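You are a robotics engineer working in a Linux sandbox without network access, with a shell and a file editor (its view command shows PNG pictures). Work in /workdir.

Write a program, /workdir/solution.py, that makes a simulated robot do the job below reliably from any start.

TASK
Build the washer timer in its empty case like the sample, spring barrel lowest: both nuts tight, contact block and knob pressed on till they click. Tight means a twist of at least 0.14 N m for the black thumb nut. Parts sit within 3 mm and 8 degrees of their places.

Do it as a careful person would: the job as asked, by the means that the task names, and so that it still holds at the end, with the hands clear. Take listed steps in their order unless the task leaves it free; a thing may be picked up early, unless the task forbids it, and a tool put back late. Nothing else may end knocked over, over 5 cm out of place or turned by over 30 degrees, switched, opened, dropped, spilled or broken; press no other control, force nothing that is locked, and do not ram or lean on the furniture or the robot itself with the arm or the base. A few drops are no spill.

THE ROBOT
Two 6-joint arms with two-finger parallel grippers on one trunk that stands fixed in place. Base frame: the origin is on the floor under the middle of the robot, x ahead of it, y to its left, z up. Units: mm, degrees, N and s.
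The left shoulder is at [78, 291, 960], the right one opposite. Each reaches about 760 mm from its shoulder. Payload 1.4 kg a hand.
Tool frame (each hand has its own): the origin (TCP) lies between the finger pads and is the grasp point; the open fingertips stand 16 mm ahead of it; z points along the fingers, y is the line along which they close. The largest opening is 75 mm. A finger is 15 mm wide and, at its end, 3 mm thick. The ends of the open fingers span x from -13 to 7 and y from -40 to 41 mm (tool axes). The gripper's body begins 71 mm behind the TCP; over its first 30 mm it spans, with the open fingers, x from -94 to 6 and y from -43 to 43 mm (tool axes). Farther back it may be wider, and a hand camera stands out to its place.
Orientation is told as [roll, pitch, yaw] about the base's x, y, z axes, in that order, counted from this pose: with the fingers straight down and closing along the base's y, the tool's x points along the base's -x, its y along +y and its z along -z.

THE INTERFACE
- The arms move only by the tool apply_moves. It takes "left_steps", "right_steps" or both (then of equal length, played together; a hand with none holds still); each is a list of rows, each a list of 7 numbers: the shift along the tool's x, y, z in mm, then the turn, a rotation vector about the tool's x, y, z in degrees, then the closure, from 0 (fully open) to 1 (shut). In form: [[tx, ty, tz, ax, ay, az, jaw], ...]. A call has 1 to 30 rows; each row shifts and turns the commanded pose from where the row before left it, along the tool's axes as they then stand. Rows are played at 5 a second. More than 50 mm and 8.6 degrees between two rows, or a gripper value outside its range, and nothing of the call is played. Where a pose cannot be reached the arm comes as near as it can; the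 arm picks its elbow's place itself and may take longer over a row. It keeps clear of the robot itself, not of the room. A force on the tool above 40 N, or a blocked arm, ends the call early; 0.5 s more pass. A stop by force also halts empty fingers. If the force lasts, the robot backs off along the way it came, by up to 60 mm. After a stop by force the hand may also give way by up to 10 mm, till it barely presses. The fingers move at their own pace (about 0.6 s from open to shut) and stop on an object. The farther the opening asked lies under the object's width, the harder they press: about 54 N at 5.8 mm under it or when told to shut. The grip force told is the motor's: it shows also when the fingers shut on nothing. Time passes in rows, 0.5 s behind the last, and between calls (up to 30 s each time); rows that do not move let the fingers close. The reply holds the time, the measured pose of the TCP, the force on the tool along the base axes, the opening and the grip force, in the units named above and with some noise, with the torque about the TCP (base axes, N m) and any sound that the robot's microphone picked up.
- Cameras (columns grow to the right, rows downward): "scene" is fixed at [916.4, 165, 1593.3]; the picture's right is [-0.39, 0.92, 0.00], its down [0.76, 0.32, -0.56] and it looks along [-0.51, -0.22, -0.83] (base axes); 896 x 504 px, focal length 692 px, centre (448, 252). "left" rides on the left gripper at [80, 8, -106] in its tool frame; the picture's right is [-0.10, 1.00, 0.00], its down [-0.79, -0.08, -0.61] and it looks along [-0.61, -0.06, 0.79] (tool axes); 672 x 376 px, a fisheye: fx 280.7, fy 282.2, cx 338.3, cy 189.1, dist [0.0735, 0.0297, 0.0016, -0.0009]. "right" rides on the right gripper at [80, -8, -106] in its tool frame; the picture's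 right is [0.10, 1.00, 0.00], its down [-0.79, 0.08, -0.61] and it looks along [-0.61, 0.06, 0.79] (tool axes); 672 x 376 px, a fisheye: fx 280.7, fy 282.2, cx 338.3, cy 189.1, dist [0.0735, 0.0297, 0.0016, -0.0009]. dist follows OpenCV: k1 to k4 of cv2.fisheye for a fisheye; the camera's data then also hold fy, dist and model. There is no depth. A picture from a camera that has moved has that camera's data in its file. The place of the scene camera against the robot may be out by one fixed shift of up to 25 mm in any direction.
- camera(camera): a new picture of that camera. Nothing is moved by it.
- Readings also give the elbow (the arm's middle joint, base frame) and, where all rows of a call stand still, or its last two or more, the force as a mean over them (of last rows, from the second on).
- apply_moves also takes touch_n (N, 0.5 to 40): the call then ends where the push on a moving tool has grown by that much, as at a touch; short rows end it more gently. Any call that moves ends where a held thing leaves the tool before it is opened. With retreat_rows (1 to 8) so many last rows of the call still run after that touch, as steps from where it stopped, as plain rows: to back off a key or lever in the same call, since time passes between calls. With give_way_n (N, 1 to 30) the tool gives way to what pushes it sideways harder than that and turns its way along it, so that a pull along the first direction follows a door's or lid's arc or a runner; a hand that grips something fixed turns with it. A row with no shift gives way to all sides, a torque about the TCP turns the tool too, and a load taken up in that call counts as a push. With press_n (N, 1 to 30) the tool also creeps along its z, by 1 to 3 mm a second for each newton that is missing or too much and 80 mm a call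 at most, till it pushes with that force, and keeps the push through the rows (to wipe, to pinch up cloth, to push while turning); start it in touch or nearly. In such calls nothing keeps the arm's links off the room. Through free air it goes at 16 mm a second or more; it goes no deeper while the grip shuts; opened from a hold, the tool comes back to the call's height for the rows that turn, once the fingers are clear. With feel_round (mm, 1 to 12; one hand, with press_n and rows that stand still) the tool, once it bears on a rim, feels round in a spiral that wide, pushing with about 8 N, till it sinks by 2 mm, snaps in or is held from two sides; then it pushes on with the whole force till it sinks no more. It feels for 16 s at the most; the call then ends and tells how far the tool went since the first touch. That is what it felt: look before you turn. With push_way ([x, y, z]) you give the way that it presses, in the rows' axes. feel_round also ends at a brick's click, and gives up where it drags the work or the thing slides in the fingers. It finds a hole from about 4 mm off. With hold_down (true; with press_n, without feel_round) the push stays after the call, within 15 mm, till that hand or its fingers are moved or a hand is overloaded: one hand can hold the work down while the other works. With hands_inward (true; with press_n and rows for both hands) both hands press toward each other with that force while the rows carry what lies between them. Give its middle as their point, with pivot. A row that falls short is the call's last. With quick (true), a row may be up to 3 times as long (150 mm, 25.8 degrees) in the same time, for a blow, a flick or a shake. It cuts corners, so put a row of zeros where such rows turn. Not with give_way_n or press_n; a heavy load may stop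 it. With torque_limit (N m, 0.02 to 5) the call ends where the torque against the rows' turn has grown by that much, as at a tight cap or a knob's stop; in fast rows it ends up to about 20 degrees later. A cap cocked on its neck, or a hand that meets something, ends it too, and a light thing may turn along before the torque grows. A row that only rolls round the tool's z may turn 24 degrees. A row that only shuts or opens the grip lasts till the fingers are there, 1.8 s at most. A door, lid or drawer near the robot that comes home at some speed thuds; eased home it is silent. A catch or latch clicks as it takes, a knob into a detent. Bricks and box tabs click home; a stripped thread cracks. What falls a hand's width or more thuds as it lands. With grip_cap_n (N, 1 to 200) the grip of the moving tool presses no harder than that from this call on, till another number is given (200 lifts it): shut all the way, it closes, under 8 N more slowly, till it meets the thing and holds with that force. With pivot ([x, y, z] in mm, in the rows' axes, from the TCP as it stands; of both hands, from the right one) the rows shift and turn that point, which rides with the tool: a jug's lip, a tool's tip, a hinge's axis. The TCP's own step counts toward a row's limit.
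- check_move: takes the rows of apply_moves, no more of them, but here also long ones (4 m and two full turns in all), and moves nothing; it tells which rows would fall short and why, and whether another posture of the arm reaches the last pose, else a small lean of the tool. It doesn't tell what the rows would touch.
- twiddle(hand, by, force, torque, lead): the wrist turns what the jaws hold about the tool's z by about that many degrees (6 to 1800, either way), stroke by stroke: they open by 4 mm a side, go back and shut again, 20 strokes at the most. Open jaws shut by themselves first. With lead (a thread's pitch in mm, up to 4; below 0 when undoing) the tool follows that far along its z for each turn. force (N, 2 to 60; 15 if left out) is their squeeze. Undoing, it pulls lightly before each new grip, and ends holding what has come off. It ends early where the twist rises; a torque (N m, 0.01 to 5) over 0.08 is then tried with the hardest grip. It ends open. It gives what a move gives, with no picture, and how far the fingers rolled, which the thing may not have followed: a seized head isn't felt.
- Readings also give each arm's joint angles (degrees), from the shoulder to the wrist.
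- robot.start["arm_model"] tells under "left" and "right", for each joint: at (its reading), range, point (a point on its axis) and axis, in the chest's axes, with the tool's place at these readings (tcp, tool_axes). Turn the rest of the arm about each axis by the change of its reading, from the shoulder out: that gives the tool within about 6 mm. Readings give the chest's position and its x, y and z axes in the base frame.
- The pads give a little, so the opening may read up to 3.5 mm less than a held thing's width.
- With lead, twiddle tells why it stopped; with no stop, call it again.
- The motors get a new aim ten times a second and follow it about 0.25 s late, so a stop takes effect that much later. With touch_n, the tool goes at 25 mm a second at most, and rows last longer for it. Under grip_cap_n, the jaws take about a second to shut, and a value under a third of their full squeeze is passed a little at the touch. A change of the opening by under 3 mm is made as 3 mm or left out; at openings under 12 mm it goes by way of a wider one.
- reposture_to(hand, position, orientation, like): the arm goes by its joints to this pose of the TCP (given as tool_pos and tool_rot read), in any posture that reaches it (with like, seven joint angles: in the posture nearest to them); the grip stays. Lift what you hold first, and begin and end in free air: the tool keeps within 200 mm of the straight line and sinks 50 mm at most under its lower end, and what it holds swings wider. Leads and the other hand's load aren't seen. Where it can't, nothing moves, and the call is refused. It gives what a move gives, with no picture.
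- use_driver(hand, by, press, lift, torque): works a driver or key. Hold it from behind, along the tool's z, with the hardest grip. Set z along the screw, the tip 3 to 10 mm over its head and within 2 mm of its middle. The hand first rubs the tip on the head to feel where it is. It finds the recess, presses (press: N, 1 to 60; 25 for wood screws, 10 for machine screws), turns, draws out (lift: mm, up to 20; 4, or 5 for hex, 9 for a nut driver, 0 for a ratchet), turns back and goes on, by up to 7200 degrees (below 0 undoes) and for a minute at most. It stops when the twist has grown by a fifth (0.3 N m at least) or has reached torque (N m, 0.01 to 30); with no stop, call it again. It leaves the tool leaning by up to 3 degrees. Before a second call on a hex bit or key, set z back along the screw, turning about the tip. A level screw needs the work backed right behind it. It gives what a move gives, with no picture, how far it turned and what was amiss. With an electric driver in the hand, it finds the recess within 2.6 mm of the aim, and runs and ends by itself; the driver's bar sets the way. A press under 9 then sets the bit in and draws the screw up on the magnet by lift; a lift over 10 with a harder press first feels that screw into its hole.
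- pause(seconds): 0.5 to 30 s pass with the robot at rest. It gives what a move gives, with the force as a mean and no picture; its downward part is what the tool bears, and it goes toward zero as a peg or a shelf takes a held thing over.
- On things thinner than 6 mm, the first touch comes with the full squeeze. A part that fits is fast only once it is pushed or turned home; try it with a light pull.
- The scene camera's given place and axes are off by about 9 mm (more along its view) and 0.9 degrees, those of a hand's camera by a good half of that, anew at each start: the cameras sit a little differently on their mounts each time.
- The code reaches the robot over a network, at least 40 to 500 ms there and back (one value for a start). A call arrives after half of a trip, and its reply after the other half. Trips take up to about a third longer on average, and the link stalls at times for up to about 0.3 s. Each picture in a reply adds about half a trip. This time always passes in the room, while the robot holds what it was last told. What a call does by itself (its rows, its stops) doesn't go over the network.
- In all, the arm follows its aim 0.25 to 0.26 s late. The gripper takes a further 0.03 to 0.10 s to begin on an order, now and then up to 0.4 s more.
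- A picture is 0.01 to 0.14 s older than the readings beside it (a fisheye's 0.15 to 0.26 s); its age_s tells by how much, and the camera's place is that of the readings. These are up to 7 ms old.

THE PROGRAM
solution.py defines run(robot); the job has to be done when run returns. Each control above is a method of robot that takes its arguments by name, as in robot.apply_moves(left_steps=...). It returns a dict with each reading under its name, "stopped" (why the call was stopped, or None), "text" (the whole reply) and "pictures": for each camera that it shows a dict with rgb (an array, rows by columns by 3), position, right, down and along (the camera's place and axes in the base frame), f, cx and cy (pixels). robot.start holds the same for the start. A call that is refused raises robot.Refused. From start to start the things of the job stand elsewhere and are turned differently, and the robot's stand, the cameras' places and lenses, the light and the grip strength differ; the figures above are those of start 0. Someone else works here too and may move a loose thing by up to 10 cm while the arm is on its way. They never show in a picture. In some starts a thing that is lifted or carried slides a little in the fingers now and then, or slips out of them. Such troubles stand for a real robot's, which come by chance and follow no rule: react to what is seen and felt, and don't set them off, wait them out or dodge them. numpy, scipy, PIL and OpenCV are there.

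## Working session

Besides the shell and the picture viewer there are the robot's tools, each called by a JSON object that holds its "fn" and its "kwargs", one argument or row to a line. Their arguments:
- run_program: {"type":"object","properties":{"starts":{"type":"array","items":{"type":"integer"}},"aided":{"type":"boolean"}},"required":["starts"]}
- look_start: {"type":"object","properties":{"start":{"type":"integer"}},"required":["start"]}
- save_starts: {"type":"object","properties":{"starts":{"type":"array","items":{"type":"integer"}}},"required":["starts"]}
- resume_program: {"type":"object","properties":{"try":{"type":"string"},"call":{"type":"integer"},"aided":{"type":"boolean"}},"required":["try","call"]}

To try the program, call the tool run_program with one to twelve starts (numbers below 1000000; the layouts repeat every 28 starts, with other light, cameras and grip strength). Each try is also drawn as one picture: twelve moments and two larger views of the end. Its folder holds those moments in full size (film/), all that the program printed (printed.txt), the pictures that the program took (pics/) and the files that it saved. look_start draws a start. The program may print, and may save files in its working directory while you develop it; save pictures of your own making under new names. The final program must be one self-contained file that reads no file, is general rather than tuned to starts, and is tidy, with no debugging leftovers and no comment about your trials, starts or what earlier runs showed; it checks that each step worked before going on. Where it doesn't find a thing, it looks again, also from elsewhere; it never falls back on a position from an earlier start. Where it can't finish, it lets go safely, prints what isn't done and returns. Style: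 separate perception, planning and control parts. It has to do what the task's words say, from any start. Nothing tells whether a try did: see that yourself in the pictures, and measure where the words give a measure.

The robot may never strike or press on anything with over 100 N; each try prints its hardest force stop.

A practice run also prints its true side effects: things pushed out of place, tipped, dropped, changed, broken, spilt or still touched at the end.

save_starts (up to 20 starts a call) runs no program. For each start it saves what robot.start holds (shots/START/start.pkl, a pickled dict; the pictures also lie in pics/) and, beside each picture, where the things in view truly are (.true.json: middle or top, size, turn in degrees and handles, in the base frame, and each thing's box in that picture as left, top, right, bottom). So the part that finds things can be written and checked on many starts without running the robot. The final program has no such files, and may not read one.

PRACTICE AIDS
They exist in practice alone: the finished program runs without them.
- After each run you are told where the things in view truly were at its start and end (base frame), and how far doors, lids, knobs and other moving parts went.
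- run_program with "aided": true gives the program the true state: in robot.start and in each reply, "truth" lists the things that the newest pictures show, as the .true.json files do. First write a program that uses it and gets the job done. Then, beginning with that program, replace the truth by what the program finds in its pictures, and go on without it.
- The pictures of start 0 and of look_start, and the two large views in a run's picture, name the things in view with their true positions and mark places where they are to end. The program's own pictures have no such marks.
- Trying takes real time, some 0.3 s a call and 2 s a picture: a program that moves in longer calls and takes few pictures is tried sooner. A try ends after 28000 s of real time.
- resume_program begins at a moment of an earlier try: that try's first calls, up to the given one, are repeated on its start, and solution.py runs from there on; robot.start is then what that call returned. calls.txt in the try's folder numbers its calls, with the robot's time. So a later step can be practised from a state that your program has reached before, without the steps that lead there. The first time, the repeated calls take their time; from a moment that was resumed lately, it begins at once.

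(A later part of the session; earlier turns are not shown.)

{"fn": "run_program", "kwargs": {
  "starts": [214,217,221,208,210,213,222,196,197,201,209,216],
  "aided": true
}}

```text
start 214: the program ran to its end; ended at 1215 s after 554 calls; force stops 0; side effects: none; picture: runs/040_start214/film.png
truly, at the start (base frame, mm): spring barrel middle [363.0, -21.0, 746.0], turned -157.0 degrees; white gear middle [227.0, 249.0, 742.0], turned 150.0 degrees; yellow gear middle [267.0, 82.0, 745.0], turned -101.0 degrees; blue gear middle [329.0, 163.0, 745.0], turned 160.0 degrees; brass gear middle [272.0, 210.0, 742.0], turned 40.0 degrees; switch cam middle [488.0, -105.0, 742.0], turned -80.0 degrees; timer top plate middle [545.0, -211.0, 750.0], turned -45.0 degrees; contact block middle [376.0, -106.0, 744.0], turned 157.0 degrees; black thumb nut middle [249.0, 24.0, 744.0], turned -131.0 degrees; black thumb nut middle [442.0, -54.0, 744.0], turned -24.0 degrees; timer knob middle [402.0, 75.0, 747.0], turned -64.0 degrees; fan cord middle [501.0, 309.0, 742.0]; block battery middle [593.0, 127.0, 744.0], turned 125.0 degrees; block battery middle [636.0, 84.0, 744.0], turned 145.0 degrees; cartridge fuse middle [656.0, 190.0, 741.0], turned -45.0 degrees
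truly, at the end (base frame, mm): spring barrel middle [467.0, 17.0, 761.0], turned -126.0 degrees; white gear middle [514.0, -19.0, 762.0], turned -98.0 degrees; yellow gear middle [491.0, -14.0, 767.0], turned -48.0 degrees; blue gear middle [495.0, 10.0, 772.0], turned 145.0 degrees; brass gear middle [467.0, 17.0, 775.0], turned 89.0 degrees; switch cam middle [467.0, 18.0, 784.0], turned -109.0 degrees; timer top plate middle [482.0, 2.0, 793.0], turned -46.0 degrees; contact block middle [442.0, -8.0, 768.0], turned 135.0 degrees; black thumb nut middle [525.0, -41.0, 801.0], turned -39.0 degrees; black thumb nut middle [440.0, 44.0, 801.0], turned 12.0 degrees; timer knob middle [467.0, 17.0, 806.0], turned 169.0 degrees; soldering gun plug middle [136.0, 526.0, 773.0], turned -54.0 degrees; power strip switch middle [162.0, 544.0, 765.0], turned to 12.0 degrees (shut -12.0, open 12.0); soldering gun cord middle [176.0, 571.0, 758.0]; power strip middle [201.0, 573.0, 748.0], turned -54.0 degrees; steel wire middle [351.0, 634.0, 782.0], turned -45.0 degrees
truly, parts that move: power strip switch turns from -12 (shut) to 12 (open) degrees: 12 at the start, 12 to 12 on the way, 12 at the end
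554 the timer is built

start 217: the program ran to its end; ended at 998 s after 489 calls; force stops 0; side effects: none; picture: runs/040_start217/film.png
truly, at the start (base frame, mm): spring barrel middle [286.0, -174.0, 746.0], turned -3.0 degrees; white gear middle [413.0, -258.0, 745.0], turned -3.0 degrees; yellow gear middle [408.0, -188.0, 745.0], turned -21.0 degrees; blue gear middle [346.0, -290.0, 745.0], turned -58.0 degrees; brass gear middle [278.0, -12.0, 740.0], turned 76.0 degrees; switch cam middle [192.0, -439.0, 742.0], turned 91.0 degrees; timer top plate middle [236.0, -585.0, 750.0], turned -90.0 degrees; contact block middle [228.0, -102.0, 744.0], turned -128.0 degrees; black thumb nut middle [352.0, -484.0, 744.0], turned 62.0 degrees; black thumb nut middle [415.0, -382.0, 744.0], turned 113.0 degrees; timer knob middle [379.0, -45.0, 744.0], turned 19.0 degrees; block battery middle [509.0, -380.0, 744.0], turned 80.0 degrees; block battery middle [509.0, -440.0, 744.0], turned 100.0 degrees; soldering gun plug middle [468.0, 226.0, 773.0], turned -99.0 degrees; power strip switch middle [500.0, 220.0, 765.0], turned to 12.0 degrees (shut -12.0, open 12.0); fan cord middle [573.0, -187.0, 742.0]
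truly, at the end (base frame, mm): spring barrel middle [342.0, -368.0, 761.0], turned -43.0 degrees; white gear middle [350.0, -427.0, 762.0], turned -124.0 degrees; yellow gear middle [337.0, -408.0, 767.0], turned -82.0 degrees; blue gear middle [357.0, -393.0, 772.0], turned 135.0 degrees; brass gear middle [342.0, -368.0, 775.0], turned -29.0 degrees; switch cam middle [342.0, -368.0, 784.0], turned 92.0 degrees; timer top plate middle [342.0, -389.0, 793.0], turned -90.0 degrees; contact block middle [307.0, -368.0, 768.0], turned 89.0 degrees; black thumb nut middle [342.0, -450.0, 801.0], turned 44.0 degrees; black thumb nut middle [342.0, -330.0, 801.0], turned 49.0 degrees; timer knob middle [342.0, -368.0, 806.0], turned -49.0 degrees; block battery middle [509.0, -440.0, 744.0], turned 100.0 degrees
truly, parts that move: power strip switch turns from -12 (shut) to 12 (open) degrees: 12 at the start, 12 to 12 on the way, 12 at the end
489 the timer is built

start 221: the program ran to its end; ended at 1190 s after 594 calls; force stops 0; side effects: none; picture: runs/040_start221/film.png
truly, at the start (base frame, mm): spring barrel middle [482.0, 143.0, 746.0], turned -166.0 degrees; white gear middle [358.0, 101.0, 745.0], turned -152.0 degrees; yellow gear middle [631.0, 15.0, 745.0], turned -16.0 degrees; blue gear middle [278.0, 328.0, 742.0], turned -94.0 degrees; brass gear middle [407.0, 172.0, 743.0], turned 38.0 degrees; switch cam middle [455.0, -37.0, 742.0], turned 114.0 degrees; timer top plate middle [581.0, -176.0, 750.0], turned -45.0 degrees; contact block middle [197.0, 287.0, 741.0], turned 110.0 degrees; black thumb nut middle [359.0, 280.0, 744.0], turned 33.0 degrees; black thumb nut middle [419.0, 34.0, 744.0], turned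 57.0 degrees; timer knob middle [304.0, 77.0, 747.0], turned 145.0 degrees; fan cord middle [537.0, 344.0, 742.0]; block battery middle [628.0, 162.0, 744.0], turned 125.0 degrees
truly, at the end (base frame, mm): spring barrel middle [502.0, 53.0, 761.0], turned -167.0 degrees; white gear middle [549.0, 16.0, 762.0], turned -162.0 degrees; yellow gear middle [527.0, 21.0, 767.0], turned 35.0 degrees; blue gear middle [531.0, 46.0, 772.0], turned -66.0 degrees; brass gear middle [502.0, 52.0, 775.0], turned 40.0 degrees; switch cam middle [502.0, 52.0, 784.0], turned 136.0 degrees; timer top plate middle [517.0, 37.0, 793.0], turned -45.0 degrees; contact block middle [477.0, 28.0, 768.0], turned 135.0 degrees; black thumb nut middle [475.0, 79.0, 801.0], turned -64.0 degrees; black thumb nut middle [560.0, -6.0, 801.0], turned -81.0 degrees; timer knob middle [502.0, 52.0, 806.0], turned 174.0 degrees; soldering gun plug middle [171.0, 561.0, 773.0], turned -54.0 degrees; power strip switch middle [198.0, 579.0, 765.0], turned to 12.0 degrees (shut -12.0, open 12.0); soldering gun cord middle [212.0, 606.0, 758.0]; power strip middle [236.0, 608.0, 748.0], turned -54.0 degrees; red analogue probe middle [352.0, 682.0, 784.0], turned -116.0 degrees
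truly, parts that move: power strip switch turns from -12 (shut) to 12 (open) degrees: 12 at the start, 12 to 12 on the way, 12 at the end
594 the timer is built

start 208: the program ran to its end; ended at 1205 s after 632 calls; force stops 0; side effects: none; picture: runs/040_start208/film.png
truly, at the start (base frame, mm): spring barrel middle [441.0, -122.0, 746.0], turned 80.0 degrees; white gear middle [315.0, 229.0, 742.0], turned -18.0 degrees; yellow gear middle [317.0, 143.0, 742.0], turned -147.0 degrees; blue gear middle [524.0, -206.0, 745.0], turned 69.0 degrees; brass gear middle [584.0, 13.0, 743.0], turned 171.0 degrees; switch cam middle [340.0, 29.0, 742.0], turned 0.0 degrees; timer top plate middle [616.0, -282.0, 750.0], turned -45.0 degrees; contact block middle [431.0, -49.0, 744.0], turned 130.0 degrees; black thumb nut middle [545.0, -282.0, 744.0], turned -159.0 degrees; black thumb nut middle [276.0, 72.0, 742.0], turned -65.0 degrees; timer knob middle [387.0, -12.0, 747.0], turned -154.0 degrees; fan cord middle [572.0, 238.0, 742.0]
truly, at the end (base frame, mm): spring barrel middle [537.0, -53.0, 761.0], turned 100.0 degrees; white gear middle [584.0, -89.0, 762.0], turned -137.0 degrees; yellow gear middle [562.0, -86.0, 767.0], turned 135.0 degrees; blue gear middle [566.0, -60.0, 772.0], turned 130.0 degrees; brass gear middle [537.0, -53.0, 775.0], turned 162.0 degrees; switch cam middle [537.0, -54.0, 784.0], turned -28.0 degrees; timer top plate middle [552.0, -69.0, 793.0], turned -46.0 degrees; contact block middle [513.0, -78.0, 768.0], turned 135.0 degrees; black thumb nut middle [595.0, -112.0, 801.0], turned 88.0 degrees; black thumb nut middle [511.0, -27.0, 801.0], turned -115.0 degrees; timer knob middle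 [537.0, -54.0, 806.0], turned -124.0 degrees
truly, parts that move: power strip switch turns from -12 (shut) to 12 (open) degrees: 12 at the start, 12 to 12 on the way, 12 at the end
632 the timer is built

start 210: the program ran to its end; ended at 2080 s after 792 calls; force stops 1, the hardest at 42 N; side effects: none; picture: runs/040_start210/film.png
truly, at the start (base frame, mm): spring barrel middle [566.0, -27.0, 746.0], turned -26.0 degrees; white gear middle [379.0, 159.0, 745.0], turned 115.0 degrees; yellow gear middle [468.0, 31.0, 745.0], turned 158.0 degrees; blue gear middle [361.0, 308.0, 744.0], turned 31.0 degrees; brass gear middle [467.0, 190.0, 743.0], turned -54.0 degrees; switch cam middle [384.0, 369.0, 739.0], turned 34.0 degrees; timer top plate middle [651.0, -105.0, 750.0], turned -45.0 degrees; contact block middle [448.0, 341.0, 744.0], turned -73.0 degrees; black thumb nut middle [347.0, 225.0, 744.0], turned -43.0 degrees; black thumb nut middle [692.0, 106.0, 744.0], turned -129.0 degrees; timer knob middle [410.0, 250.0, 747.0], turned 22.0 degrees; fan cord middle [607.0, 415.0, 742.0]; block battery middle [699.0, 233.0, 744.0], turned 125.0 degrees
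truly, at the end (base frame, mm): spring barrel middle [573.0, 123.0, 761.0], turned -34.0 degrees; white gear middle [620.0, 87.0, 762.0], turned 96.0 degrees; yellow gear middle [597.0, 91.0, 767.0], turned 119.0 degrees; blue gear middle [602.0, 116.0, 772.0], turned 11.0 degrees; brass gear middle [573.0, 123.0, 775.0], turned -65.0 degrees; switch cam middle [573.0, 123.0, 784.0], turned 3.0 degrees; timer top plate middle [588.0, 109.0, 793.0], turned -45.0 degrees; contact block middle [548.0, 99.0, 768.0], turned 135.0 degrees; black thumb nut middle [631.0, 65.0, 801.0], turned 154.0 degrees; black thumb nut middle [701.0, 106.0, 744.0], turned -151.0 degrees; timer knob middle [410.0, 250.0, 747.0], turned 22.0 degrees; soldering gun cord middle [282.0, 677.0, 758.0]
truly, parts that move: power strip switch turns from -12 (shut) to 12 (open) degrees: 12 at the start, 12 to 12 on the way, 12 at the end
277 the left arm did not get where it was sent
302 the fingers do not get round the thumb nut
306 the thumb nut is not where it was seen
426 the thumb nut is nowhere to be seen
448 the top plate lies elsewhere
791 the thumb nut is nowhere to be seen
792 not done: thumb nut, knob

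start 213: the program ran to its end; ended at 1103 s after 560 calls; force stops 0; side effects: none; picture: runs/040_start213/film.png
truly, at the start (base frame, mm): spring barrel middle [388.0, -156.0, 746.0], turned 52.0 degrees; white gear middle [453.0, 14.0, 745.0], turned 160.0 degrees; yellow gear middle [488.0, 306.0, 742.0], turned 91.0 degrees; blue gear middle [403.0, 106.0, 745.0], turned -22.0 degrees; brass gear middle [514.0, 66.0, 743.0], turned 90.0 degrees; switch cam middle [366.0, 193.0, 742.0], turned 38.0 degrees; timer top plate middle [386.0, -285.0, 750.0], turned -90.0 degrees; contact block middle [558.0, 171.0, 744.0], turned -121.0 degrees; black thumb nut middle [399.0, -75.0, 744.0], turned 106.0 degrees; black thumb nut middle [386.0, -2.0, 744.0], turned 87.0 degrees; timer knob middle [447.0, 251.0, 744.0], turned 129.0 degrees; soldering gun plug middle [618.0, 525.0, 773.0], turned -99.0 degrees; block battery middle [658.0, -140.0, 744.0], turned 100.0 degrees; block battery middle [659.0, -80.0, 744.0], turned 80.0 degrees; power strip switch middle [650.0, 520.0, 765.0], turned to 12.0 degrees (shut -12.0, open 12.0)
truly, at the end (base frame, mm): spring barrel middle [492.0, -68.0, 761.0], turned 61.0 degrees; white gear middle [500.0, -126.0, 762.0], turned 160.0 degrees; yellow gear middle [487.0, -108.0, 767.0], turned 55.0 degrees; blue gear middle [507.0, -93.0, 772.0], turned -23.0 degrees; brass gear middle [492.0, -68.0, 775.0], turned 58.0 degrees; switch cam middle [492.0, -68.0, 784.0], turned 18.0 degrees; timer top plate middle [491.0, -89.0, 793.0], turned -90.0 degrees; contact block middle [457.0, -68.0, 768.0], turned 90.0 degrees; black thumb nut middle [492.0, -150.0, 801.0], turned -10.0 degrees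; black thumb nut middle [492.0, -30.0, 801.0], turned 19.0 degrees; timer knob middle [492.0, -68.0, 806.0], turned 80.0 degrees
truly, parts that move: power strip switch turns from -12 (shut) to 12 (open) degrees: 12 at the start, 12 to 12 on the way, 12 at the end
178 the contact block lies elsewhere
560 the timer is built

start 222: the program ran to its end; ended at 1019 s after 520 calls; force stops 0; side effects: none; picture: runs/040_start222/film.png
truly, at the start (base frame, mm): spring barrel middle [239.0, -242.0, 746.0], turned 13.0 degrees; white gear middle [364.0, -271.0, 745.0], turned -139.0 degrees; yellow gear middle [305.0, -249.0, 745.0], turned -156.0 degrees; blue gear middle [263.0, -109.0, 745.0], turned 94.0 degrees; brass gear middle [291.0, -14.0, 740.0], turned -32.0 degrees; switch cam middle [200.0, -311.0, 742.0], turned -107.0 degrees; timer top plate middle [238.0, -585.0, 750.0], turned -89.0 degrees; contact block middle [256.0, -319.0, 744.0], turned 91.0 degrees; black thumb nut middle [198.0, -81.0, 741.0], turned -99.0 degrees; black thumb nut middle [294.0, -495.0, 744.0], turned 137.0 degrees; timer knob middle [408.0, -193.0, 747.0], turned 9.0 degrees; block battery middle [509.0, -380.0, 744.0], turned 80.0 degrees; block battery middle [509.0, -440.0, 744.0], turned 100.0 degrees; soldering gun plug middle [468.0, 226.0, 773.0], turned -99.0 degrees; power strip switch middle [500.0, 220.0, 765.0], turned to 12.0 degrees (shut -12.0, open 12.0); fan cord middle [573.0, -187.0, 742.0]
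truly, at the end (base frame, mm): spring barrel middle [342.0, -368.0, 761.0], turned -38.0 degrees; white gear middle [350.0, -427.0, 762.0], turned 112.0 degrees; yellow gear middle [337.0, -408.0, 767.0], turned 117.0 degrees; blue gear middle [358.0, -393.0, 772.0], turned 3.0 degrees; brass gear middle [342.0, -368.0, 775.0], turned -141.0 degrees; switch cam middle [342.0, -368.0, 784.0], turned -117.0 degrees; timer top plate middle [342.0, -389.0, 793.0], turned -90.0 degrees; contact block middle [307.0, -368.0, 768.0], turned 90.0 degrees; black thumb nut middle [342.0, -330.0, 801.0], turned -119.0 degrees; black thumb nut middle [342.0, -450.0, 801.0], turned 111.0 degrees; timer knob middle [342.0, -368.0, 806.0], turned -40.0 degrees; block battery middle [509.0, -440.0, 744.0], turned 100.0 degrees; block battery middle [509.0, -380.0, 744.0], turned 80.0 degrees
truly, parts that move: power strip switch turns from -12 (shut) to 12 (open) degrees: 12 at the start, 12 to 12 on the way, 12 at the end
520 the timer is built

start 196: the program ran to its end; ended at 1389 s after 683 calls; force stops 0; side effects: none; picture: runs/040_start196/film.png
truly, at the start (base frame, mm): spring barrel middle [315.0, 193.0, 743.0], turned 23.0 degrees; white gear middle [253.0, 128.0, 742.0], turned 133.0 degrees; yellow gear middle [368.0, 233.0, 742.0], turned -129.0 degrees; blue gear middle [370.0, 79.0, 745.0], turned 65.0 degrees; brass gear middle [473.0, -28.0, 743.0], turned -104.0 degrees; switch cam middle [378.0, 5.0, 742.0], turned 67.0 degrees; timer top plate middle [651.0, -247.0, 750.0], turned -45.0 degrees; contact block middle [456.0, 198.0, 744.0], turned -159.0 degrees; black thumb nut middle [506.0, -123.0, 744.0], turned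 152.0 degrees; black thumb nut middle [622.0, -145.0, 744.0], turned 106.0 degrees; timer knob middle [459.0, 77.0, 747.0], turned -59.0 degrees; soldering gun plug middle [242.0, 490.0, 773.0], turned -54.0 degrees; power strip switch middle [268.0, 509.0, 765.0], turned to 12.0 degrees (shut -12.0, open 12.0); soldering gun cord middle [282.0, 536.0, 758.0]; power strip middle [307.0, 538.0, 748.0], turned -54.0 degrees; red analogue probe middle [422.0, 612.0, 784.0], turned -116.0 degrees
truly, at the end (base frame, mm): white gear middle [620.0, -54.0, 762.0], turned -148.0 degrees; yellow gear middle [597.0, -50.0, 767.0], turned -137.0 degrees; blue gear middle [601.0, -25.0, 772.0], turned 87.0 degrees; brass gear middle [573.0, -18.0, 775.0], turned -104.0 degrees; timer top plate middle [589.0, -33.0, 793.0], turned -45.0 degrees; contact block middle [548.0, -43.0, 768.0], turned 135.0 degrees; black thumb nut middle [631.0, -76.0, 801.0], turned -32.0 degrees; black thumb nut middle [546.0, 9.0, 801.0], turned 96.0 degrees; timer knob middle [573.0, -18.0, 806.0], turned -89.0 degrees; soldering gun plug middle [242.0, 490.0, 773.0], turned -54.0 degrees; power strip switch middle [268.0, 509.0, 765.0], turned to 12.0 degrees (shut -12.0, open 12.0); soldering gun cord middle [282.0, 536.0, 758.0]; power strip middle [307.0, 538.0, 748.0], turned -54.0 degrees; red multimeter probe middle [250.0, 697.0, 739.0], turned 115.0 degrees; black analogue probe middle [371.0, 694.0, 784.0], turned 167.0 degrees; red analogue probe middle [422.0, 612.0, 784.0], turned -116.0 degrees
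truly, parts that move: power strip switch turns from -12 (shut) to 12 (open) degrees: 12 at the start, 12 to 12 on the way, 12 at the end
480 the right arm did not get where it was sent
683 the timer is built

start 197: the program ran to its end; ended at 1305 s after 618 calls; force stops 0; side effects: none; picture: runs/040_start197/film.png
truly, at the start (base frame, mm): spring barrel middle [449.0, 131.0, 746.0], turned 7.0 degrees; white gear middle [398.0, 96.0, 745.0], turned -29.0 degrees; yellow gear middle [444.0, -8.0, 745.0], turned -17.0 degrees; blue gear middle [304.0, 176.0, 744.0], turned 146.0 degrees; brass gear middle [288.0, 257.0, 740.0], turned -79.0 degrees; switch cam middle [333.0, 45.0, 742.0], turned 12.0 degrees; timer top plate middle [616.0, -211.0, 750.0], turned -45.0 degrees; contact block middle [514.0, -64.0, 744.0], turned 54.0 degrees; black thumb nut middle [267.0, 98.0, 744.0], turned -73.0 degrees; black thumb nut middle [575.0, -106.0, 744.0], turned -170.0 degrees; timer knob middle [398.0, 173.0, 747.0], turned -31.0 degrees; fan cord middle [572.0, 309.0, 742.0]; soldering gun plug middle [207.0, 526.0, 773.0], turned -54.0 degrees; power strip switch middle [233.0, 544.0, 765.0], turned to 12.0 degrees (shut -12.0, open 12.0); fan plug middle [514.0, 507.0, 769.0], turned -55.0 degrees; steel cap middle [436.0, 541.0, 743.0], turned -45.0 degrees
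truly, at the end (base frame, mm): spring barrel middle [538.0, 17.0, 761.0], turned -8.0 degrees; white gear middle [584.0, -18.0, 762.0], turned -39.0 degrees; yellow gear middle [562.0, -14.0, 767.0], turned -9.0 degrees; blue gear middle [566.0, 10.0, 772.0], turned -172.0 degrees; brass gear middle [537.0, 17.0, 775.0], turned -39.0 degrees; switch cam middle [538.0, 17.0, 784.0], turned 22.0 degrees; timer top plate middle [554.0, 2.0, 793.0], turned -45.0 degrees; contact block middle [513.0, -8.0, 768.0], turned 135.0 degrees; black thumb nut middle [595.0, -41.0, 801.0], turned 168.0 degrees; black thumb nut middle [511.0, 44.0, 801.0], turned 86.0 degrees; timer knob middle [537.0, 17.0, 806.0], turned -60.0 degrees; soldering gun plug middle [207.0, 526.0, 773.0], turned -54.0 degrees; soldering gun cord middle [247.0, 571.0, 758.0]; power strip middle [271.0, 573.0, 748.0], turned -54.0 degrees; red analogue probe middle [387.0, 647.0, 784.0], turned -116.0 degrees; black analogue probe middle [335.0, 730.0, 784.0], turned 167.0 degrees
truly, parts that move: power strip switch turns from -12 (shut) to 12 (open) degrees: 12 at the start, 12 to 12 on the way, 12 at the end
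618 the timer is built

start 201: the program ran to its end; ended at 2105 s after 1007 calls; force stops 0; side effects: none; picture: runs/040_start201/film.png
truly, at the start (base frame, mm): spring barrel middle [299.0, 292.0, 743.0], turned -45.0 degrees; white gear middle [391.0, 328.0, 742.0], turned -179.0 degrees; yellow gear middle [482.0, 91.0, 745.0], turned 3.0 degrees; blue gear middle [541.0, 6.0, 745.0], turned 16.0 degrees; brass gear middle [486.0, 204.0, 743.0], turned 129.0 degrees; switch cam middle [664.0, -26.0, 742.0], turned -104.0 degrees; timer top plate middle [687.0, -140.0, 750.0], turned -45.0 degrees; contact block middle [387.0, 94.0, 744.0], turned -91.0 degrees; black thumb nut middle [429.0, 168.0, 744.0], turned -80.0 degrees; black thumb nut middle [364.0, 160.0, 744.0], turned -27.0 degrees; timer knob middle [337.0, 256.0, 744.0], turned 140.0 degrees; soldering gun plug middle [277.0, 597.0, 773.0], turned -54.0 degrees; power strip switch middle [303.0, 615.0, 765.0], turned to 12.0 degrees (shut -12.0, open 12.0); fan cord middle [643.0, 379.0, 742.0]; soldering gun cord middle [318.0, 642.0, 758.0]
truly, at the end (base frame, mm): spring barrel middle [608.0, 88.0, 761.0], turned -165.0 degrees; white gear middle [655.0, 52.0, 762.0], turned 106.0 degrees; yellow gear middle [633.0, 56.0, 767.0], turned 1.0 degrees; blue gear middle [637.0, 81.0, 772.0], turned 27.0 degrees; brass gear middle [609.0, 88.0, 775.0], turned 121.0 degrees; switch cam middle [609.0, 88.0, 784.0], turned -56.0 degrees; timer top plate middle [525.0, 90.0, 752.0], turned -49.0 degrees; contact block middle [583.0, 63.0, 768.0], turned 135.0 degrees; black thumb nut middle [666.0, 30.0, 801.0], turned -90.0 degrees; black thumb nut middle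 [581.0, 115.0, 801.0], turned -14.0 degrees; timer knob middle [608.0, 88.0, 806.0], turned 145.0 degrees; soldering gun plug middle [277.0, 597.0, 773.0], turned -54.0 degrees; power strip switch middle [303.0, 615.0, 765.0], turned to 12.0 degrees (shut -12.0, open 12.0); soldering gun cord middle [318.0, 642.0, 758.0]; power strip middle [342.0, 644.0, 748.0], turned -54.0 degrees; red multimeter probe middle [286.0, 803.0, 739.0], turned 115.0 degrees
truly, parts that move: power strip switch turns from -12 (shut) to 12 (open) degrees: 12 at the start, 12 to 12 on the way, 12 at the end
182 the switch cam lies elsewhere
278 the switch cam does not go on
292 the switch cam lies elsewhere
298 the switch cam lies elsewhere
311 the right arm did not get where it was sent
319 the switch cam lies elsewhere
1007 the timer is built

start 209: the program ran to its end; ended at 1174 s after 368 calls; force stops 0; side effects: none; picture: runs/040_start209/film.png
truly, at the start (base frame, mm): spring barrel middle [291.0, 323.0, 743.0], turned -121.0 degrees; white gear middle [461.0, 29.0, 745.0], turned 143.0 degrees; yellow gear middle [298.0, 235.0, 744.0], turned -16.0 degrees; blue gear middle [355.0, 359.0, 742.0], turned 119.0 degrees; brass gear middle [440.0, 208.0, 743.0], turned 29.0 degrees; switch cam middle [471.0, 127.0, 742.0], turned -46.0 degrees; timer top plate middle [616.0, -140.0, 750.0], turned -45.0 degrees; contact block middle [418.0, 108.0, 744.0], turned -67.0 degrees; black thumb nut middle [364.0, 82.0, 744.0], turned -141.0 degrees; black thumb nut middle [512.0, -93.0, 744.0], turned 85.0 degrees; timer knob middle [497.0, 167.0, 747.0], turned 51.0 degrees; fan cord middle [572.0, 379.0, 742.0]; soldering gun plug middle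 [207.0, 597.0, 773.0], turned -54.0 degrees; fan plug middle [514.0, 578.0, 769.0], turned -55.0 degrees; block battery middle [663.0, 197.0, 744.0], turned 125.0 degrees; power strip switch middle [233.0, 615.0, 765.0], turned to 12.0 degrees (shut -12.0, open 12.0)
truly, at the end (base frame, mm): spring barrel middle [537.0, 88.0, 761.0], turned 159.0 degrees; white gear middle [585.0, 52.0, 762.0], turned 132.0 degrees; yellow gear middle [562.0, 56.0, 767.0], turned -85.0 degrees; blue gear middle [566.0, 81.0, 772.0], turned 64.0 degrees; brass gear middle [537.0, 87.0, 775.0], turned 19.0 degrees; switch cam middle [537.0, 87.0, 784.0], turned -37.0 degrees; timer top plate middle [611.0, -76.0, 747.0], turned -42.0 degrees; contact block middle [513.0, 63.0, 768.0], turned 136.0 degrees; black thumb nut middle [364.0, 82.0, 744.0], turned -141.0 degrees; black thumb nut middle [512.0, -93.0, 744.0], turned 85.0 degrees; timer knob middle [497.0, 167.0, 747.0], turned 51.0 degrees; soldering gun plug middle [207.0, 597.0, 773.0], turned -54.0 degrees; power strip switch middle [233.0, 615.0, 765.0], turned to 12.0 degrees (shut -12.0, open 12.0); soldering gun cord middle [247.0, 642.0, 758.0]; power strip middle [271.0, 644.0, 748.0], turned -54.0 degrees; steel cap middle [436.0, 611.0, 743.0], turned -45.0 degrees
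truly, parts that move: power strip switch turns from -12 (shut) to 12 (open) degrees: 12 at the start, 12 to 12 on the way, 12 at the end
241 the right arm did not get where it was sent
367 the top plate is nowhere to be seen
368 not done: top plate, thumb nut, thumb nut, knob

start 216: the program ran to its end; ended at 1323 s after 591 calls; force stops 0; side effects: none; picture: runs/040_start216/film.png
truly, at the start (base frame, mm): spring barrel middle [355.0, 169.0, 743.0], turned -142.0 degrees; white gear middle [440.0, -130.0, 745.0], turned 128.0 degrees; yellow gear middle [399.0, -60.0, 745.0], turned -79.0 degrees; blue gear middle [498.0, -179.0, 745.0], turned 135.0 degrees; brass gear middle [497.0, -40.0, 743.0], turned -41.0 degrees; switch cam middle [505.0, 72.0, 742.0], turned -60.0 degrees; timer top plate middle [651.0, -317.0, 750.0], turned -45.0 degrees; contact block middle [564.0, -209.0, 744.0], turned -142.0 degrees; black thumb nut middle [359.0, 12.0, 744.0], turned 54.0 degrees; black thumb nut middle [631.0, -190.0, 744.0], turned -88.0 degrees; timer knob middle [252.0, 129.0, 744.0], turned 18.0 degrees; soldering gun plug middle [242.0, 420.0, 773.0], turned -54.0 degrees; power strip switch middle [268.0, 438.0, 765.0], turned to 12.0 degrees (shut -12.0, open 12.0); fan cord middle [608.0, 202.0, 742.0]
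truly, at the end (base frame, mm): spring barrel middle [573.0, -89.0, 761.0], turned -146.0 degrees; white gear middle [620.0, -125.0, 762.0], turned 70.0 degrees; yellow gear middle [597.0, -121.0, 767.0], turned -128.0 degrees; blue gear middle [601.0, -96.0, 772.0], turned -168.0 degrees; brass gear middle [573.0, -89.0, 775.0], turned -42.0 degrees; switch cam middle [573.0, -89.0, 784.0], turned -61.0 degrees; timer top plate middle [587.0, -105.0, 793.0], turned -45.0 degrees; contact block middle [548.0, -114.0, 768.0], turned 136.0 degrees; black thumb nut middle [631.0, -147.0, 801.0], turned -59.0 degrees; black thumb nut middle [546.0, -62.0, 801.0], turned -174.0 degrees; timer knob middle [573.0, -89.0, 806.0], turned -59.0 degrees; soldering gun plug middle [242.0, 420.0, 773.0], turned -54.0 degrees; soldering gun cord middle [283.0, 465.0, 758.0]; power strip middle [307.0, 467.0, 748.0], turned -54.0 degrees; steel wire middle [457.0, 528.0, 782.0], turned -45.0 degrees; washer middle [487.0, 516.0, 781.0], turned -45.0 degrees
truly, parts that move: power strip switch turns from -12 (shut) to 12 (open) degrees: 12 at the start, 12 to 12 on the way, 12 at the end; red clip jaw turns from 0 (shut) to 28 (open) degrees: -0 at the start, -0 to -0 on the way, -0 at the end
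202 the right hand finds no place to look from
591 the timer is built
```

```bash
cd /workdir; grep -v "deepen" runs/040_start201/notes.txt | sed -n '/checkpoint top plate/,/strokes/p' | cut -c1-200 | head -80
```

```text
418|826 checkpoint top plate
420|830      cam 0.61/829 s3 [-0.2 1.0 -0.6]
422|833      cam rejected 0.27/417 s10 [0.0 0.0 0.0]
424|838      cam 0.73/410 s0 [-0.1 0.1 0.0]
426|841      cam 0.61/645 s0 [-0.3 0.3 -0.4]
430|853      cam 0.64/885 s0 [0.0 -0.1 -0.1]
432|856      cam 0.65/819 s12 [-0.8 0.7 -1.1]
434|859      cam 0.65/919 s26 [1.7 0.1 1.5]
434|859 survey top p? thumb[-70.0 205.0 0.0]0.52 thumb[-123.0 246.0 0.0]0.41 knob[-75.0 334.0 -3.0]0.63
438|902      cam 0.76/1045 s1 [0.3 -0.3 -0.6]
440|905      cam 0.52/456 s0 [-0.1 0.3 -0.0]
442|909      cam 0.58/160 s0 [0.3 -0.2 0.2]
444|912      cam rejected 0.00/0 s0 [0.0 0.0 0.0]
448|925      cam 0.59/621 s1 [0.9 -0.5 -0.3]
450|928      cam 0.69/946 s1 [0.1 -0.4 -0.5]
452|931      cam 0.75/981 s2 [0.2 0.0 0.5]
452|931 survey top p? thumb[-122.0 246.0 0.0]0.54 thumb[-70.0 206.0 0.0]0.51 knob[-71.0 333.0 -3.0]0.50
456|974      cam 0.67/922 s3 [0.1 -1.4 -0.2]
456|974   check 0.16/258 height 11.0 lean 0 ray 0.61 0.1 0.1 0.0 0.2 0.1 0.2 0.1
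458|977      cam 0.62/825 s35 [-0.3 2.0 -0.8]
460|980      cam 0.40/338 s2 [0.3 -0.6 0.5]
462|984      cam 0.48/59 s0 [0.1 -0.1 0.2]
464|987      cam rejected 0.40/34 s0 [0.0 0.0 0.0]
468|999      cam 0.68/704 s0 [-0.3 -0.2 0.1]
470|1002      cam 0.70/983 s3 [0.8 -0.1 0.4]
472|1004      cam 0.70/794 s4 [-0.4 0.1 -0.4]
472|1004 survey top p? thumb[-70.0 206.0 0.0]0.59 thumb[-122.0 246.0 0.0]0.58 knob[-73.0 335.0 -3.0]0.65
476|1048      cam 0.67/1040 s1 [-0.5 -0.6 0.0]
476|1048   check 0.34/354 height -0.4 lean 5 ray 0.64 0.3 0.3 0.3 0.3 0.3 0.1 0.1
478|1051      cam 0.64/836 s1 [0.3 0.2 -0.1]
480|1054      cam rejected 0.29/427 s9 [0.0 0.0 0.0]
482|1059      cam 0.71/394 s0 [0.0 -0.0 0.1]
484|1062      cam 0.62/647 s0 [-0.0 0.2 -0.1]
488|1074      cam 0.64/884 s1 [0.2 -0.6 -0.2]
490|1076      cam 0.64/830 s5 [0.6 0.2 0.7]
492|1079      cam 0.67/884 s5 [-0.3 0.4 -0.8]
492|1079 survey top p? thumb[-70.0 205.0 0.0]0.56 thumb[-122.0 245.0 0.0]0.46 knob[-75.0 334.0 -3.0]0.61
496|1122      cam 0.69/684 s2 [-1.3 -0.2 -0.4]
496|1122   check 0.27/176 height -1.3 lean 1 ray 0.56 0.3 0.2 0.2 0.1 0.1 0.1 0.1
498|1125      cam 0.75/1020 s4 [0.5 0.8 -0.4]
500|1128      cam 0.49/444 s4 [0.2 -1.1 0.5]
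502|1132      cam 0.59/165 s0 [0.2 -0.0 0.2]
504|1135      cam rejected 0.00/0 s0 [0.0 0.0 0.0]
508|1148      cam 0.60/637 s2 [-0.3 -0.1 -0.9]
510|1151      cam 0.69/951 s7 [1.0 -0.6 0.4]
512|1154      cam 0.75/988 s5 [0.5 0.2 0.7]
512|1154 survey top p? thumb[-122.0 246.0 0.0]0.56 thumb[-70.0 206.0 0.0]0.48 knob[-71.0 333.0 -3.0]0.51
516|1197      cam 0.66/790 s2 [0.5 -0.7 0.1]
516|1197   check 0.18/296 height 10.8 lean 0 ray 0.62 0.0 0.0 0.1 0.1 0.2 0.2 0.2
518|1200      cam 0.64/830 s33 [-0.7 1.6 -0.9]
520|1203      cam 0.44/350 s2 [0.2 -0.9 0.5]
522|1208      cam rejected 0.45/52 s0 [0.0 0.0 0.0]
524|1211      cam rejected 0.37/33 s0 [0.0 0.0 0.0]
528|1223      cam 0.66/683 s3 [-1.1 -0.0 -0.4]
530|1226      cam 0.71/981 s7 [1.0 -0.7 0.6]
532|1229      cam 0.67/794 s23 [0.0 1.3 -0.1]
532|1229 survey top p? thumb[-70.0 206.0 0.0]0.63 thumb[-122.0 246.0 0.0]0.58 knob[-73.0 335.0 -3.0]0.63
536|1272      cam 0.67/1048 s1 [-0.5 0.1 -0.1]
536|1272   check 0.39/337 height -1.3 lean 1 ray 0.66 0.4 0.4 0.3 0.3 0.3 0.2 0.1
536|1272 checkpoint thumb nut
536|1272 == thumb nut left 7 [-70.0 206.0 0.0] 43/-60 [0.0 -60.0 56.7] 43/-70 12.0
538|1278      cam 0.54/347 s0 [-0.1 0.2 0.3]
538|1278    sight 0.47 [-1.0 0.0 0.0]
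538|1278    stance 0.44 lean 0
538|1278    fit 0.75/103 sink 0.4 [0.6 -0.3 0.0] [-70.4 205.7 0.0] lean 0 ray -0.58
540|1281      cam 0.52/257 s1 [-0.1 -0.1 0.1]
540|1281    fit 0.71/101 sink 0.3 [0.4 -0.3 0.3] [-70.2 205.0 0.0] lean 0 ray -0.39
543|1284      cam 0.45/230 s1 [0.1 -0.0 0.2]
543|1284    fit 0.54/94 sink 0.3 [-0.2 0.0 0.7] [-70.4 205.1 0.3] lean 0 ray -0.27
543|1284   at grip: ahead -0.3 aside -0.9 deep 1.4 open 52
545|1289   shut 18.8 48.7
548|1297      cam 0.73/331 s1 [-0.2 0.1 -0.1]
548|1297    held 0.91/46 [0.6 0.0 1.0 -0.0 0.1 -0.0]
550|1299      cam 0.71/298 s14 [0.4 -0.3 0.7]
550|1299      steady 0.78 slid 0.78
550|1299    held 0.78/51 [0.0 0.0 0.0 -0.0 0.0 -0.0]
550|1299   hover [0.6 1.4 5.9 0.1 -0.2 0.1]
552|1302      cam 0.71/290 s3 [0.2 0.1 0.2]
552|1302      steady 0.72 slid 0.70
552|1302    held 0.72/47 [0.0 0.1 0.0 -0.0 0.2 -0.0]
```

```bash
cd /workdir && grep -v "deepen\|  cam " runs/040_start209/notes.txt | sed -n '/checkpoint top plate/,$p' | cut -c1-220 | head -50; echo ======; grep -v "deepen\|  cam " runs/040_start210/notes.txt | sed -n '/checkpoint top plate/,/== top plate/p' | cut -c1-200 | head -70
```

```text
211|524 checkpoint top plate
228|572 survey top p[-107.0 -195.0 10.0]0.44 thumb[-147.0 -88.0 0.0]0.55 thumb[-127.0 141.0 0.0]0.42 knob[27.0 107.0 0.0]0.49
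228|572 == top plate right 8 [-107.1 -194.7 10.0] 30/-75 [0.0 240.0 0.0] 30/5 12.0
229|591   short [0.2 0.9 -2.8 1.6 0.3 0.1]
232|594    sight 0.37 [1.0 2.0 0.0]
232|594    fit 0.68/250 sink 0.4 [-0.2 -1.4 -0.1] [-106.3 -194.1 9.9] lean 0 ray -0.52
234|597    fit 0.58/265 sink 0.3 [-1.1 -0.0 -0.8] [-106.4 -194.3 10.0] lean 0 ray -0.38
237|603    fit 0.56/260 sink 0.3 [-1.5 0.9 1.2] [-107.1 -193.0 10.7] lean 0 ray -0.33
237|603   at grip: ahead -2.2 aside -3.8 deep 3.6 open 72
239|611   shut 39.3 56.5
241|616   !! stopped in row 6 (right hand): the held thing left the tool; the commanded pose is now the measured one
241|616   short [25.0 5.8 0.6 -6.9 -7.2 -18.8]
241|616 >> the right arm did not get where it was sent
263|677 survey top p? thumb[-146.0 -87.0 0.0]0.61 thumb[-127.0 141.0 0.0]0.54 knob[29.0 108.0 0.0]0.55
267|722   check 0.23/240 height 15.4 lean 1 ray 0.66 0.1 0.2 0.2 0.1 0.1 0.2 0.2
283|766 survey top p? thumb[-147.0 -87.0 0.0]0.58 thumb[-127.0 141.0 0.0]0.54 knob[27.0 107.0 0.0]0.41
287|811   check 0.35/338 height 12.4 lean 3 ray 0.67 0.1 0.1 0.3 0.3 0.4 0.4 0.4
303|856 survey top p? thumb[-147.0 -88.0 0.0]0.55 thumb[-127.0 141.0 0.0]0.42 knob[27.0 107.0 0.0]0.51
307|901   check 0.14/165 height 5.0 lean 3 ray 0.69 0.1 0.1 0.1 0.1 0.1 0.1 0.1
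323|944 survey top p? thumb[-146.0 -87.0 0.0]0.58 thumb[-127.0 141.0 0.0]0.56 knob[29.0 107.0 0.0]0.55
327|988   check 0.18/144 height 3.3 lean 1 ray 0.70 0.1 0.1 0.2 0.1 0.2 0.1 0.1
343|1032 survey top p? thumb[-147.0 -87.0 0.0]0.56 thumb[-127.0 141.0 0.0]0.52 knob[27.0 107.0 0.0]0.35
347|1077   check 0.35/328 height 14.2 lean 3 ray 0.67 0.1 0.3 0.3 0.3 0.3 0.3 0.4
363|1120 survey top p? thumb[-147.0 -88.0 0.0]0.56 thumb[-127.0 141.0 0.0]0.42 knob[27.0 107.0 0.0]0.50
367|1165   check 0.18/213 height 11.2 lean 2 ray 0.67 0.1 0.1 0.2 0.1 0.2 0.2 0.1
367|1165 >> the top plate is nowhere to be seen
368|1173 >> not done: top plate, thumb nut, thumb nut, knob
368|1173 END pics 124
======
237|503 checkpoint top plate
253|542 survey top p[-108.0 -195.0 10.0]0.41 thumb[-88.0 254.0 0.0]0.47 thumb[71.0 -73.0 0.0]0.32 knob[-27.0 227.0 0.0]0.58
254|563 == thumb nut left 32 [71.0 -73.0 0.0] 50/-95 [-140.0 20.0 0.0] 50/-75 4.5
258|571    sight 0.39 [2.0 0.0 0.0]
258|571    stance 0.26 lean 0
258|571    fit 0.71/101 sink 0.3 [-0.7 -1.0 -0.0] [72.3 -74.0 -0.0] lean 0 ray -0.44
261|576    fit 0.60/86 sink 0.3 [-1.3 1.1 -1.3] [72.1 -74.4 0.9] lean 0 ray -0.25
265|583    fit 0.48/61 sink 0.6 [0.1 0.3 -0.1] [71.8 -73.6 1.0] lean 0 ray -0.14
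265|583   at grip: ahead 3.3 aside 1.3 deep -9.7 open 25
268|588    fit 0.64/85 sink 0.3 [0.9 -0.1 -0.2] [72.2 -73.4 0.9] lean 0 ray -0.25
273|594    fit 0.04/53 sink 0.3 [0.1 0.0 -0.1] [71.9 -73.5 1.0] lean 0 ray -0.11
273|594    unclear 0.95
273|594    sight 0.00 [0.0 -20.0 0.0]
273|594   at grip: ahead -2.0 aside -3.9 deep -2.1 open 25
275|600   shut 18.4 57.8
277|606   !! stopped in row 16 (left hand): the force on the tool passed its limit at 42 N (the readings are from after the stop); the commanded pose is now the measured one
277|606   short [9.9 -14.3 30.2 -4.5 4.8 11.6]
277|606 >> the left arm did not get where it was sent
281|612      steady 0.16 slid 0.67
281|612    held 0.67/15 [0.0 0.0 5.5 -0.0 0.3 0.0]
283|617   lowered [-0.3 -0.8 1.9 -0.4 0.4 0.2]
288|626    sight 0.39 [1.0 -8.0 0.0]
288|626    stance 0.35 lean 0
288|626    fit 0.83/100 sink 0.3 [0.6 -1.0 0.0] [71.8 -81.6 0.0] lean 0 ray -0.59
288|626 == thumb nut PULL left 48 [71.8 -81.6 0.0] 47/-100 [0.0 165.0 0.0]
290|632    sight 0.35 [0.0 1.0 0.0]
290|632    stance 0.23 lean 0
290|632    sight 0.35 [0.0 1.0 0.0]
290|632    fit 0.63/101 sink 0.3 [0.1 -0.4 0.0] [71.9 -81.1 0.0] lean 0 ray -0.54
290|632    fit 0.63/101 sink 0.3 [0.1 0.6 0.0] [71.9 -81.1 0.0] lean 0 ray -0.54
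292|636    fit 0.34/88 sink 0.3 [-1.6 -5.1 2.6] [70.1 -86.5 -1.7] lean 0 ray -0.35
294|638    fit 0.42/27 sink 0.3 [2.6 -0.2 -0.6] [70.7 -86.7 -0.7] lean 0 ray -0.11
294|638   at grip: ahead 3.3 aside 6.2 deep 0.9 open 6
297|643    fit 0.21/30 sink 0.3 [2.5 -0.5 1.2] [73.3 -90.5 9.2] lean 0 ray -0.12
297|643    unclear 0.64
297|643    sight 0.00 [-20.0 -10.0 0.0]
298|647   !! stopped in row 10 (left hand): the arm was blocked (hand on something outside); the commanded pose is now the measured one
300|647    fit 0.21/35 sink 0.3 [0.4 -0.6 1.5] [72.8 -91.2 4.0] lean 0 ray -0.12
300|647    unclear 0.58
300|647    sight 0.00 [13.0 -15.0 0.0]
300|647   at grip: ahead 4.4 aside 9.8 deep 1.4 open 6
302|651 >> the fingers do not get round the thumb nut
306|658    sight 0.02 [1.0 12.0 0.0]
306|658    stance 0.04 lean 180
306|658    sight 0.03 [52.0 -69.0 0.0]
306|658    fit 0.19/103 sink 0.3 [2.3 -2.5 -0.0] [75.2 -71.5 0.0] lean 0 ray -0.60
306|658    fit 0.19/98 sink 0.3 [-0.7 -2.5 -0.0] [71.2 -83.6 0.0] lean 0 ray -0.58
306|658 >> the thumb nut is not where it was seen
322|697 survey top p[-107.0 -194.0 10.0]0.38 thumb[-87.0 254.0 0.0]0.58 thumb? knob[-26.0 228.0 0.0]0.65
326|735   check 0.16/82 height 11.5 lean 0 ray 0.66 0.1 0.1 0.1 0.0 0.2
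342|774 survey top p[-107.0 -195.0 10.0]0.40 thumb[-88.0 254.0 0.0]0.50 thumb? knob[-27.0 227.0 0.0]0.57
346|811   check 0.21/93 height -1.3 lean 0 ray 0.71 0.2 0.1 0.1 0.2 0.2
362|851 survey top p[-108.0 -194.0 10.0]0.39 thumb[-88.0 254.0 0.0]0.45 thumb? knob[-27.0 227.0 0.0]0.57
366|887   check 0.18/86 height 1.1 lean 1 ray 0.72 0.2 0.2 0.1 0.0 0.1
382|926 survey top p[-107.0 -194.0 10.0]0.41 thumb[-87.0 254.0 0.0]0.59 thumb? knob[-26.0 228.0 0.0]0.65
386|964   check 0.23/86 height 11.9 lean 1 ray 0.67 0.1 0.1 0.1 0.0 0.2
402|1002 survey top p[-107.0 -194.0 10.0]0.41 thumb[-87.0 254.0 0.0]0.51 thumb? knob[-27.0 227.0 0.0]0.59
406|1045   check 0.23/94 height -1.2 lean 0 ray 0.71 0.2 0.2 0.1 0.2 0.2
422|1085 survey top p[-108.0 -194.0 10.0]0.41 thumb[-88.0 254.0 0.0]0.50 thumb? knob[-27.0 227.0 0.0]0.56
426|1129   check 0.22/90 height 0.6 lean 1 ray 0.72 0.2 0.2 0.0 0.0 0.1
426|1129 >> the thumb nut is nowhere to be seen
427|1139 == top plate right 11 [-108.1 -193.7 10.0] 43/-75 [-10.0 170.0 0.0] 43/5 12.0
```

```bash
cd /workdir/dev && cat tr.py | cut -c1-200; python tr.py 040_start201 "top plate" 0 440 | awk 'NR==1 || $0!=p {print} {p=$0}' | head -40;  grep -v "deepen\|  cam " ../runs/040_start201/notes.txt | grep "==\|>>\|!!\|survey" | head -30 | cut -c1-200
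```

```text
"""python3 tr.py run name n0 n1: truth of a part in the case frame at the picture calls"""
exec(open('/workdir/dev/lib.py').read()); exec(open('/workdir/tests/rec.py').read())
def case_truth(L,s):
    t={}
    for c in ['scene','left','right']:
        for th in json.load(open(f'/workdir/shots/{s%28}/pics/000_{c}.true.json'))['things']: t[(th['name'],tuple(th['centre']))]=th
    return true_stand(list(t.values()))
if __name__=='__main__':
    run=glob.glob(f'/workdir/runs/{sys.argv[1]}*')[0].split('/')[-1]; L=load(run); S=case_truth(L,int(run.split('start')[1]))
    for n,s in L['shots'].items():
        if int(sys.argv[3])<=n<=int(sys.argv[4]):
            r=L['log'][s['at']][2]; tool=s['pose']@inverse(s['mount']); o=''
            if s['index'] is not None: q=tool@s['held']; o=f"believed {moved(q,timer_parts()[s['index']].solid.middle).round(1)} lean {lean_of(q):.0f}"
            print(n,[(moved(S,t['centre']).round(1).tolist(),t.get('tilt'),t['yaw']) for t in r.get('truth',[]) if sys.argv[2] in t['name']],o)
8 [([-105.4, -194.0, 12.0], 0, -45.0)] 
10 [([-105.4, -194.0, 12.0], 0, -45.0)] 
12 [([-105.4, -194.0, 12.0], 0, -45.0)] 
14 [([-105.4, -194.0, 12.0], 0, -45.0)] 
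16 [([-105.4, -194.0, 12.0], 0, -45.0)] 
18 [([-105.4, -194.0, 12.0], 0, -45.0)] 
20 [([-105.4, -194.0, 12.0], 0, -45.0)] 
24 [([-105.4, -194.0, 12.0], 0, -45.0)] 
26 [([-105.4, -194.0, 12.0], 0, -45.0)] 
28 [([-105.4, -194.0, 12.0], 0, -45.0)] 
30 [([-105.4, -194.0, 12.0], 0, -45.0)] 
32 [([-105.4, -194.0, 12.0], 0, -45.0)] 
34 [([-105.4, -194.0, 12.0], 0, -45.0)] 
38 [([-105.4, -194.0, 12.0], 0, -45.0)] 
40 [([-105.4, -194.0, 12.0], 0, -45.0)] 
42 [([-105.4, -194.0, 12.0], 0, -45.0)] 
47 [([-105.4, -194.0, 12.0], 0, -45.0)] believed [-0.8 24.9 96.8] lean 1
49 [([-105.4, -194.0, 12.0], 0, -45.0)] believed [-1.2 23.2 81. ] lean 1
55 [([-105.4, -194.0, 12.0], 0, -45.0)] 
57 [([-105.4, -194.0, 12.0], 0, -45.0)] 
59 [([-105.4, -194.0, 12.0], 0, -45.0)] 
61 [([-105.4, -194.0, 12.0], 0, -45.0)] 
66 [([-105.4, -194.0, 12.0], 0, -45.0)] believed [  8.9 -36.1  79.1] lean 0
69 [([-105.4, -194.0, 12.0], 0, -45.0)] believed [  7.4 -36.3  41.7] lean 0
74 [([-105.4, -194.0, 12.0], 0, -45.0)] 
77 [([-105.4, -194.0, 12.0], 0, -45.0)] 
79 [([-105.4, -194.0, 12.0], 0, -45.0)] 
81 [([-105.4, -194.0, 12.0], 0, -45.0)] 
84 [([-105.4, -194.0, 12.0], 0, -45.0)] 
86 [([-105.4, -194.0, 12.0], 0, -45.0)] 
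89 [([-105.4, -194.0, 12.0], 0, -45.0)] 
91 [([-105.4, -194.0, 12.0], 0, -45.0)] 
96 [([-105.4, -194.0, 12.0], 0, -45.0)] believed [ -5.7 -18.   81.2] lean 0
98 [([-105.4, -194.0, 12.0], 0, -45.0)] believed [ -3.2 -20.   51.3] lean 0
103 [([-105.4, -194.0, 12.0], 0, -45.0)] believed [ -6.4 -16.3  48.2] lean 1
109 [([-105.4, -194.0, 12.0], 0, -45.0)] 
111 [([-105.4, -194.0, 12.0], 0, -45.0)] 
113 [([-105.4, -194.0, 12.0], 0, -45.0)] 
116 [([-105.4, -194.0, 12.0], 0, -45.0)] 
121 [([-105.4, -194.0, 12.0], 0, -45.0)] believed [16.7 -2.1 82.7] lean 0
34|74 survey sprin[-75.0 385.0 -3.0]0.75 white[15.0 346.0 -3.0]0.54 yello[-88.0 114.0 0.0]0.73 blue [-106.0 12.0 0.0]0.76 brass[-4.0 191.0 0.0]0.83 switc[-41.0 -98.0 0.0]0.63 conta[-143.0 172.0 6.0]0.
35|110 == spring barrel left 4 [-75.0 385.0 -3.0] 30/40 [0.0 22.0 15.0] 30/-80 12.0
55|147 == white gear left 9 [15.0 346.0 -3.0] 40/-10 [8.1 -36.5 16.9] 40/-90 12.0
74|182 == yellow gear left 7 [-88.0 114.0 0.0] 35/-70 [-5.5 -17.5 21.9] 35/-70 12.0
109|235 == blue gear left 7 [-106.0 12.0 0.0] 35/-80 [15.3 -3.0 26.9] 35/-70 12.0
138|280 == brass gear left 4 [-4.0 191.0 0.0] 30/-60 [0.0 22.0 31.8] 30/-70 12.0
160|326 == switch cam PULL right 18 [-41.0 -98.0 0.0] 47/-5 [-110.6 -9.7 0.0]
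182|366 >> the switch cam lies elsewhere
186|383 == switch cam left 16 [-93.9 -114.8 0.0] 50/-90 [0.0 22.0 41.7] 50/-80 12.0
278|521 >> the switch cam does not go on
287|535   !! left hand out of reach, approached as far as the arm can: row 1 (row 1: the arm is stretched; short by 0.0 mm and 3.0 degrees)
292|543 >> the switch cam lies elsewhere
298|558 >> the switch cam lies elsewhere
300|562 == top plate right 20 [-107.1 -193.7 10.0] 48/-75 [-20.0 230.0 0.0] 48/-15 12.0
311|586   !! stopped in row 16 (right hand): the held thing left the tool; the commanded pose is now the measured one
311|586 >> the right arm did not get where it was sent
315|592 == switch cam right 47 [-97.2 -120.9 12.0] 50/21 [-63.9 130.0 14.0] 50/0 12.0
319|601 >> the switch cam lies elsewhere
322|605 == switch cam right 10 [-100.1 -118.9 0.0] 35/-29 [-140.0 50.0 0.0] 35/-10 12.0
339|687 == switch cam left 4 [-137.4 49.5 0.0] 30/-80 [0.0 22.0 41.7] 30/-50 12.0
359|721 == contact block left 17 [-143.4 171.6 6.0] 45/-50 [-35.0 22.0 15.0] -45/-180 12.0
411|813   !! heard: snap
434|859 survey top p? thumb[-70.0 205.0 0.0]0.52 thumb[-123.0 246.0 0.0]0.41 knob[-75.0 334.0 -3.0]0.63
452|931 survey top p? thumb[-122.0 246.0 0.0]0.54 thumb[-70.0 206.0 0.0]0.51 knob[-71.0 333.0 -3.0]0.50
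472|1004 survey top p? thumb[-70.0 206.0 0.0]0.59 thumb[-122.0 246.0 0.0]0.58 knob[-73.0 335.0 -3.0]0.65
492|1079 survey top p? thumb[-70.0 205.0 0.0]0.56 thumb[-122.0 245.0 0.0]0.46 knob[-75.0 334.0 -3.0]0.61
512|1154 survey top p? thumb[-122.0 246.0 0.0]0.56 thumb[-70.0 206.0 0.0]0.48 knob[-71.0 333.0 -3.0]0.51
532|1229 survey top p? thumb[-70.0 206.0 0.0]0.63 thumb[-122.0 246.0 0.0]0.58 knob[-73.0 335.0 -3.0]0.63
536|1272 == thumb nut left 7 [-70.0 206.0 0.0] 43/-60 [0.0 -60.0 56.7] 43/-70 12.0
857|1792 == thumb nut left 3 [-122.0 246.0 0.0] 20/-70 [0.0 60.0 56.7] 20/-60 12.0
```

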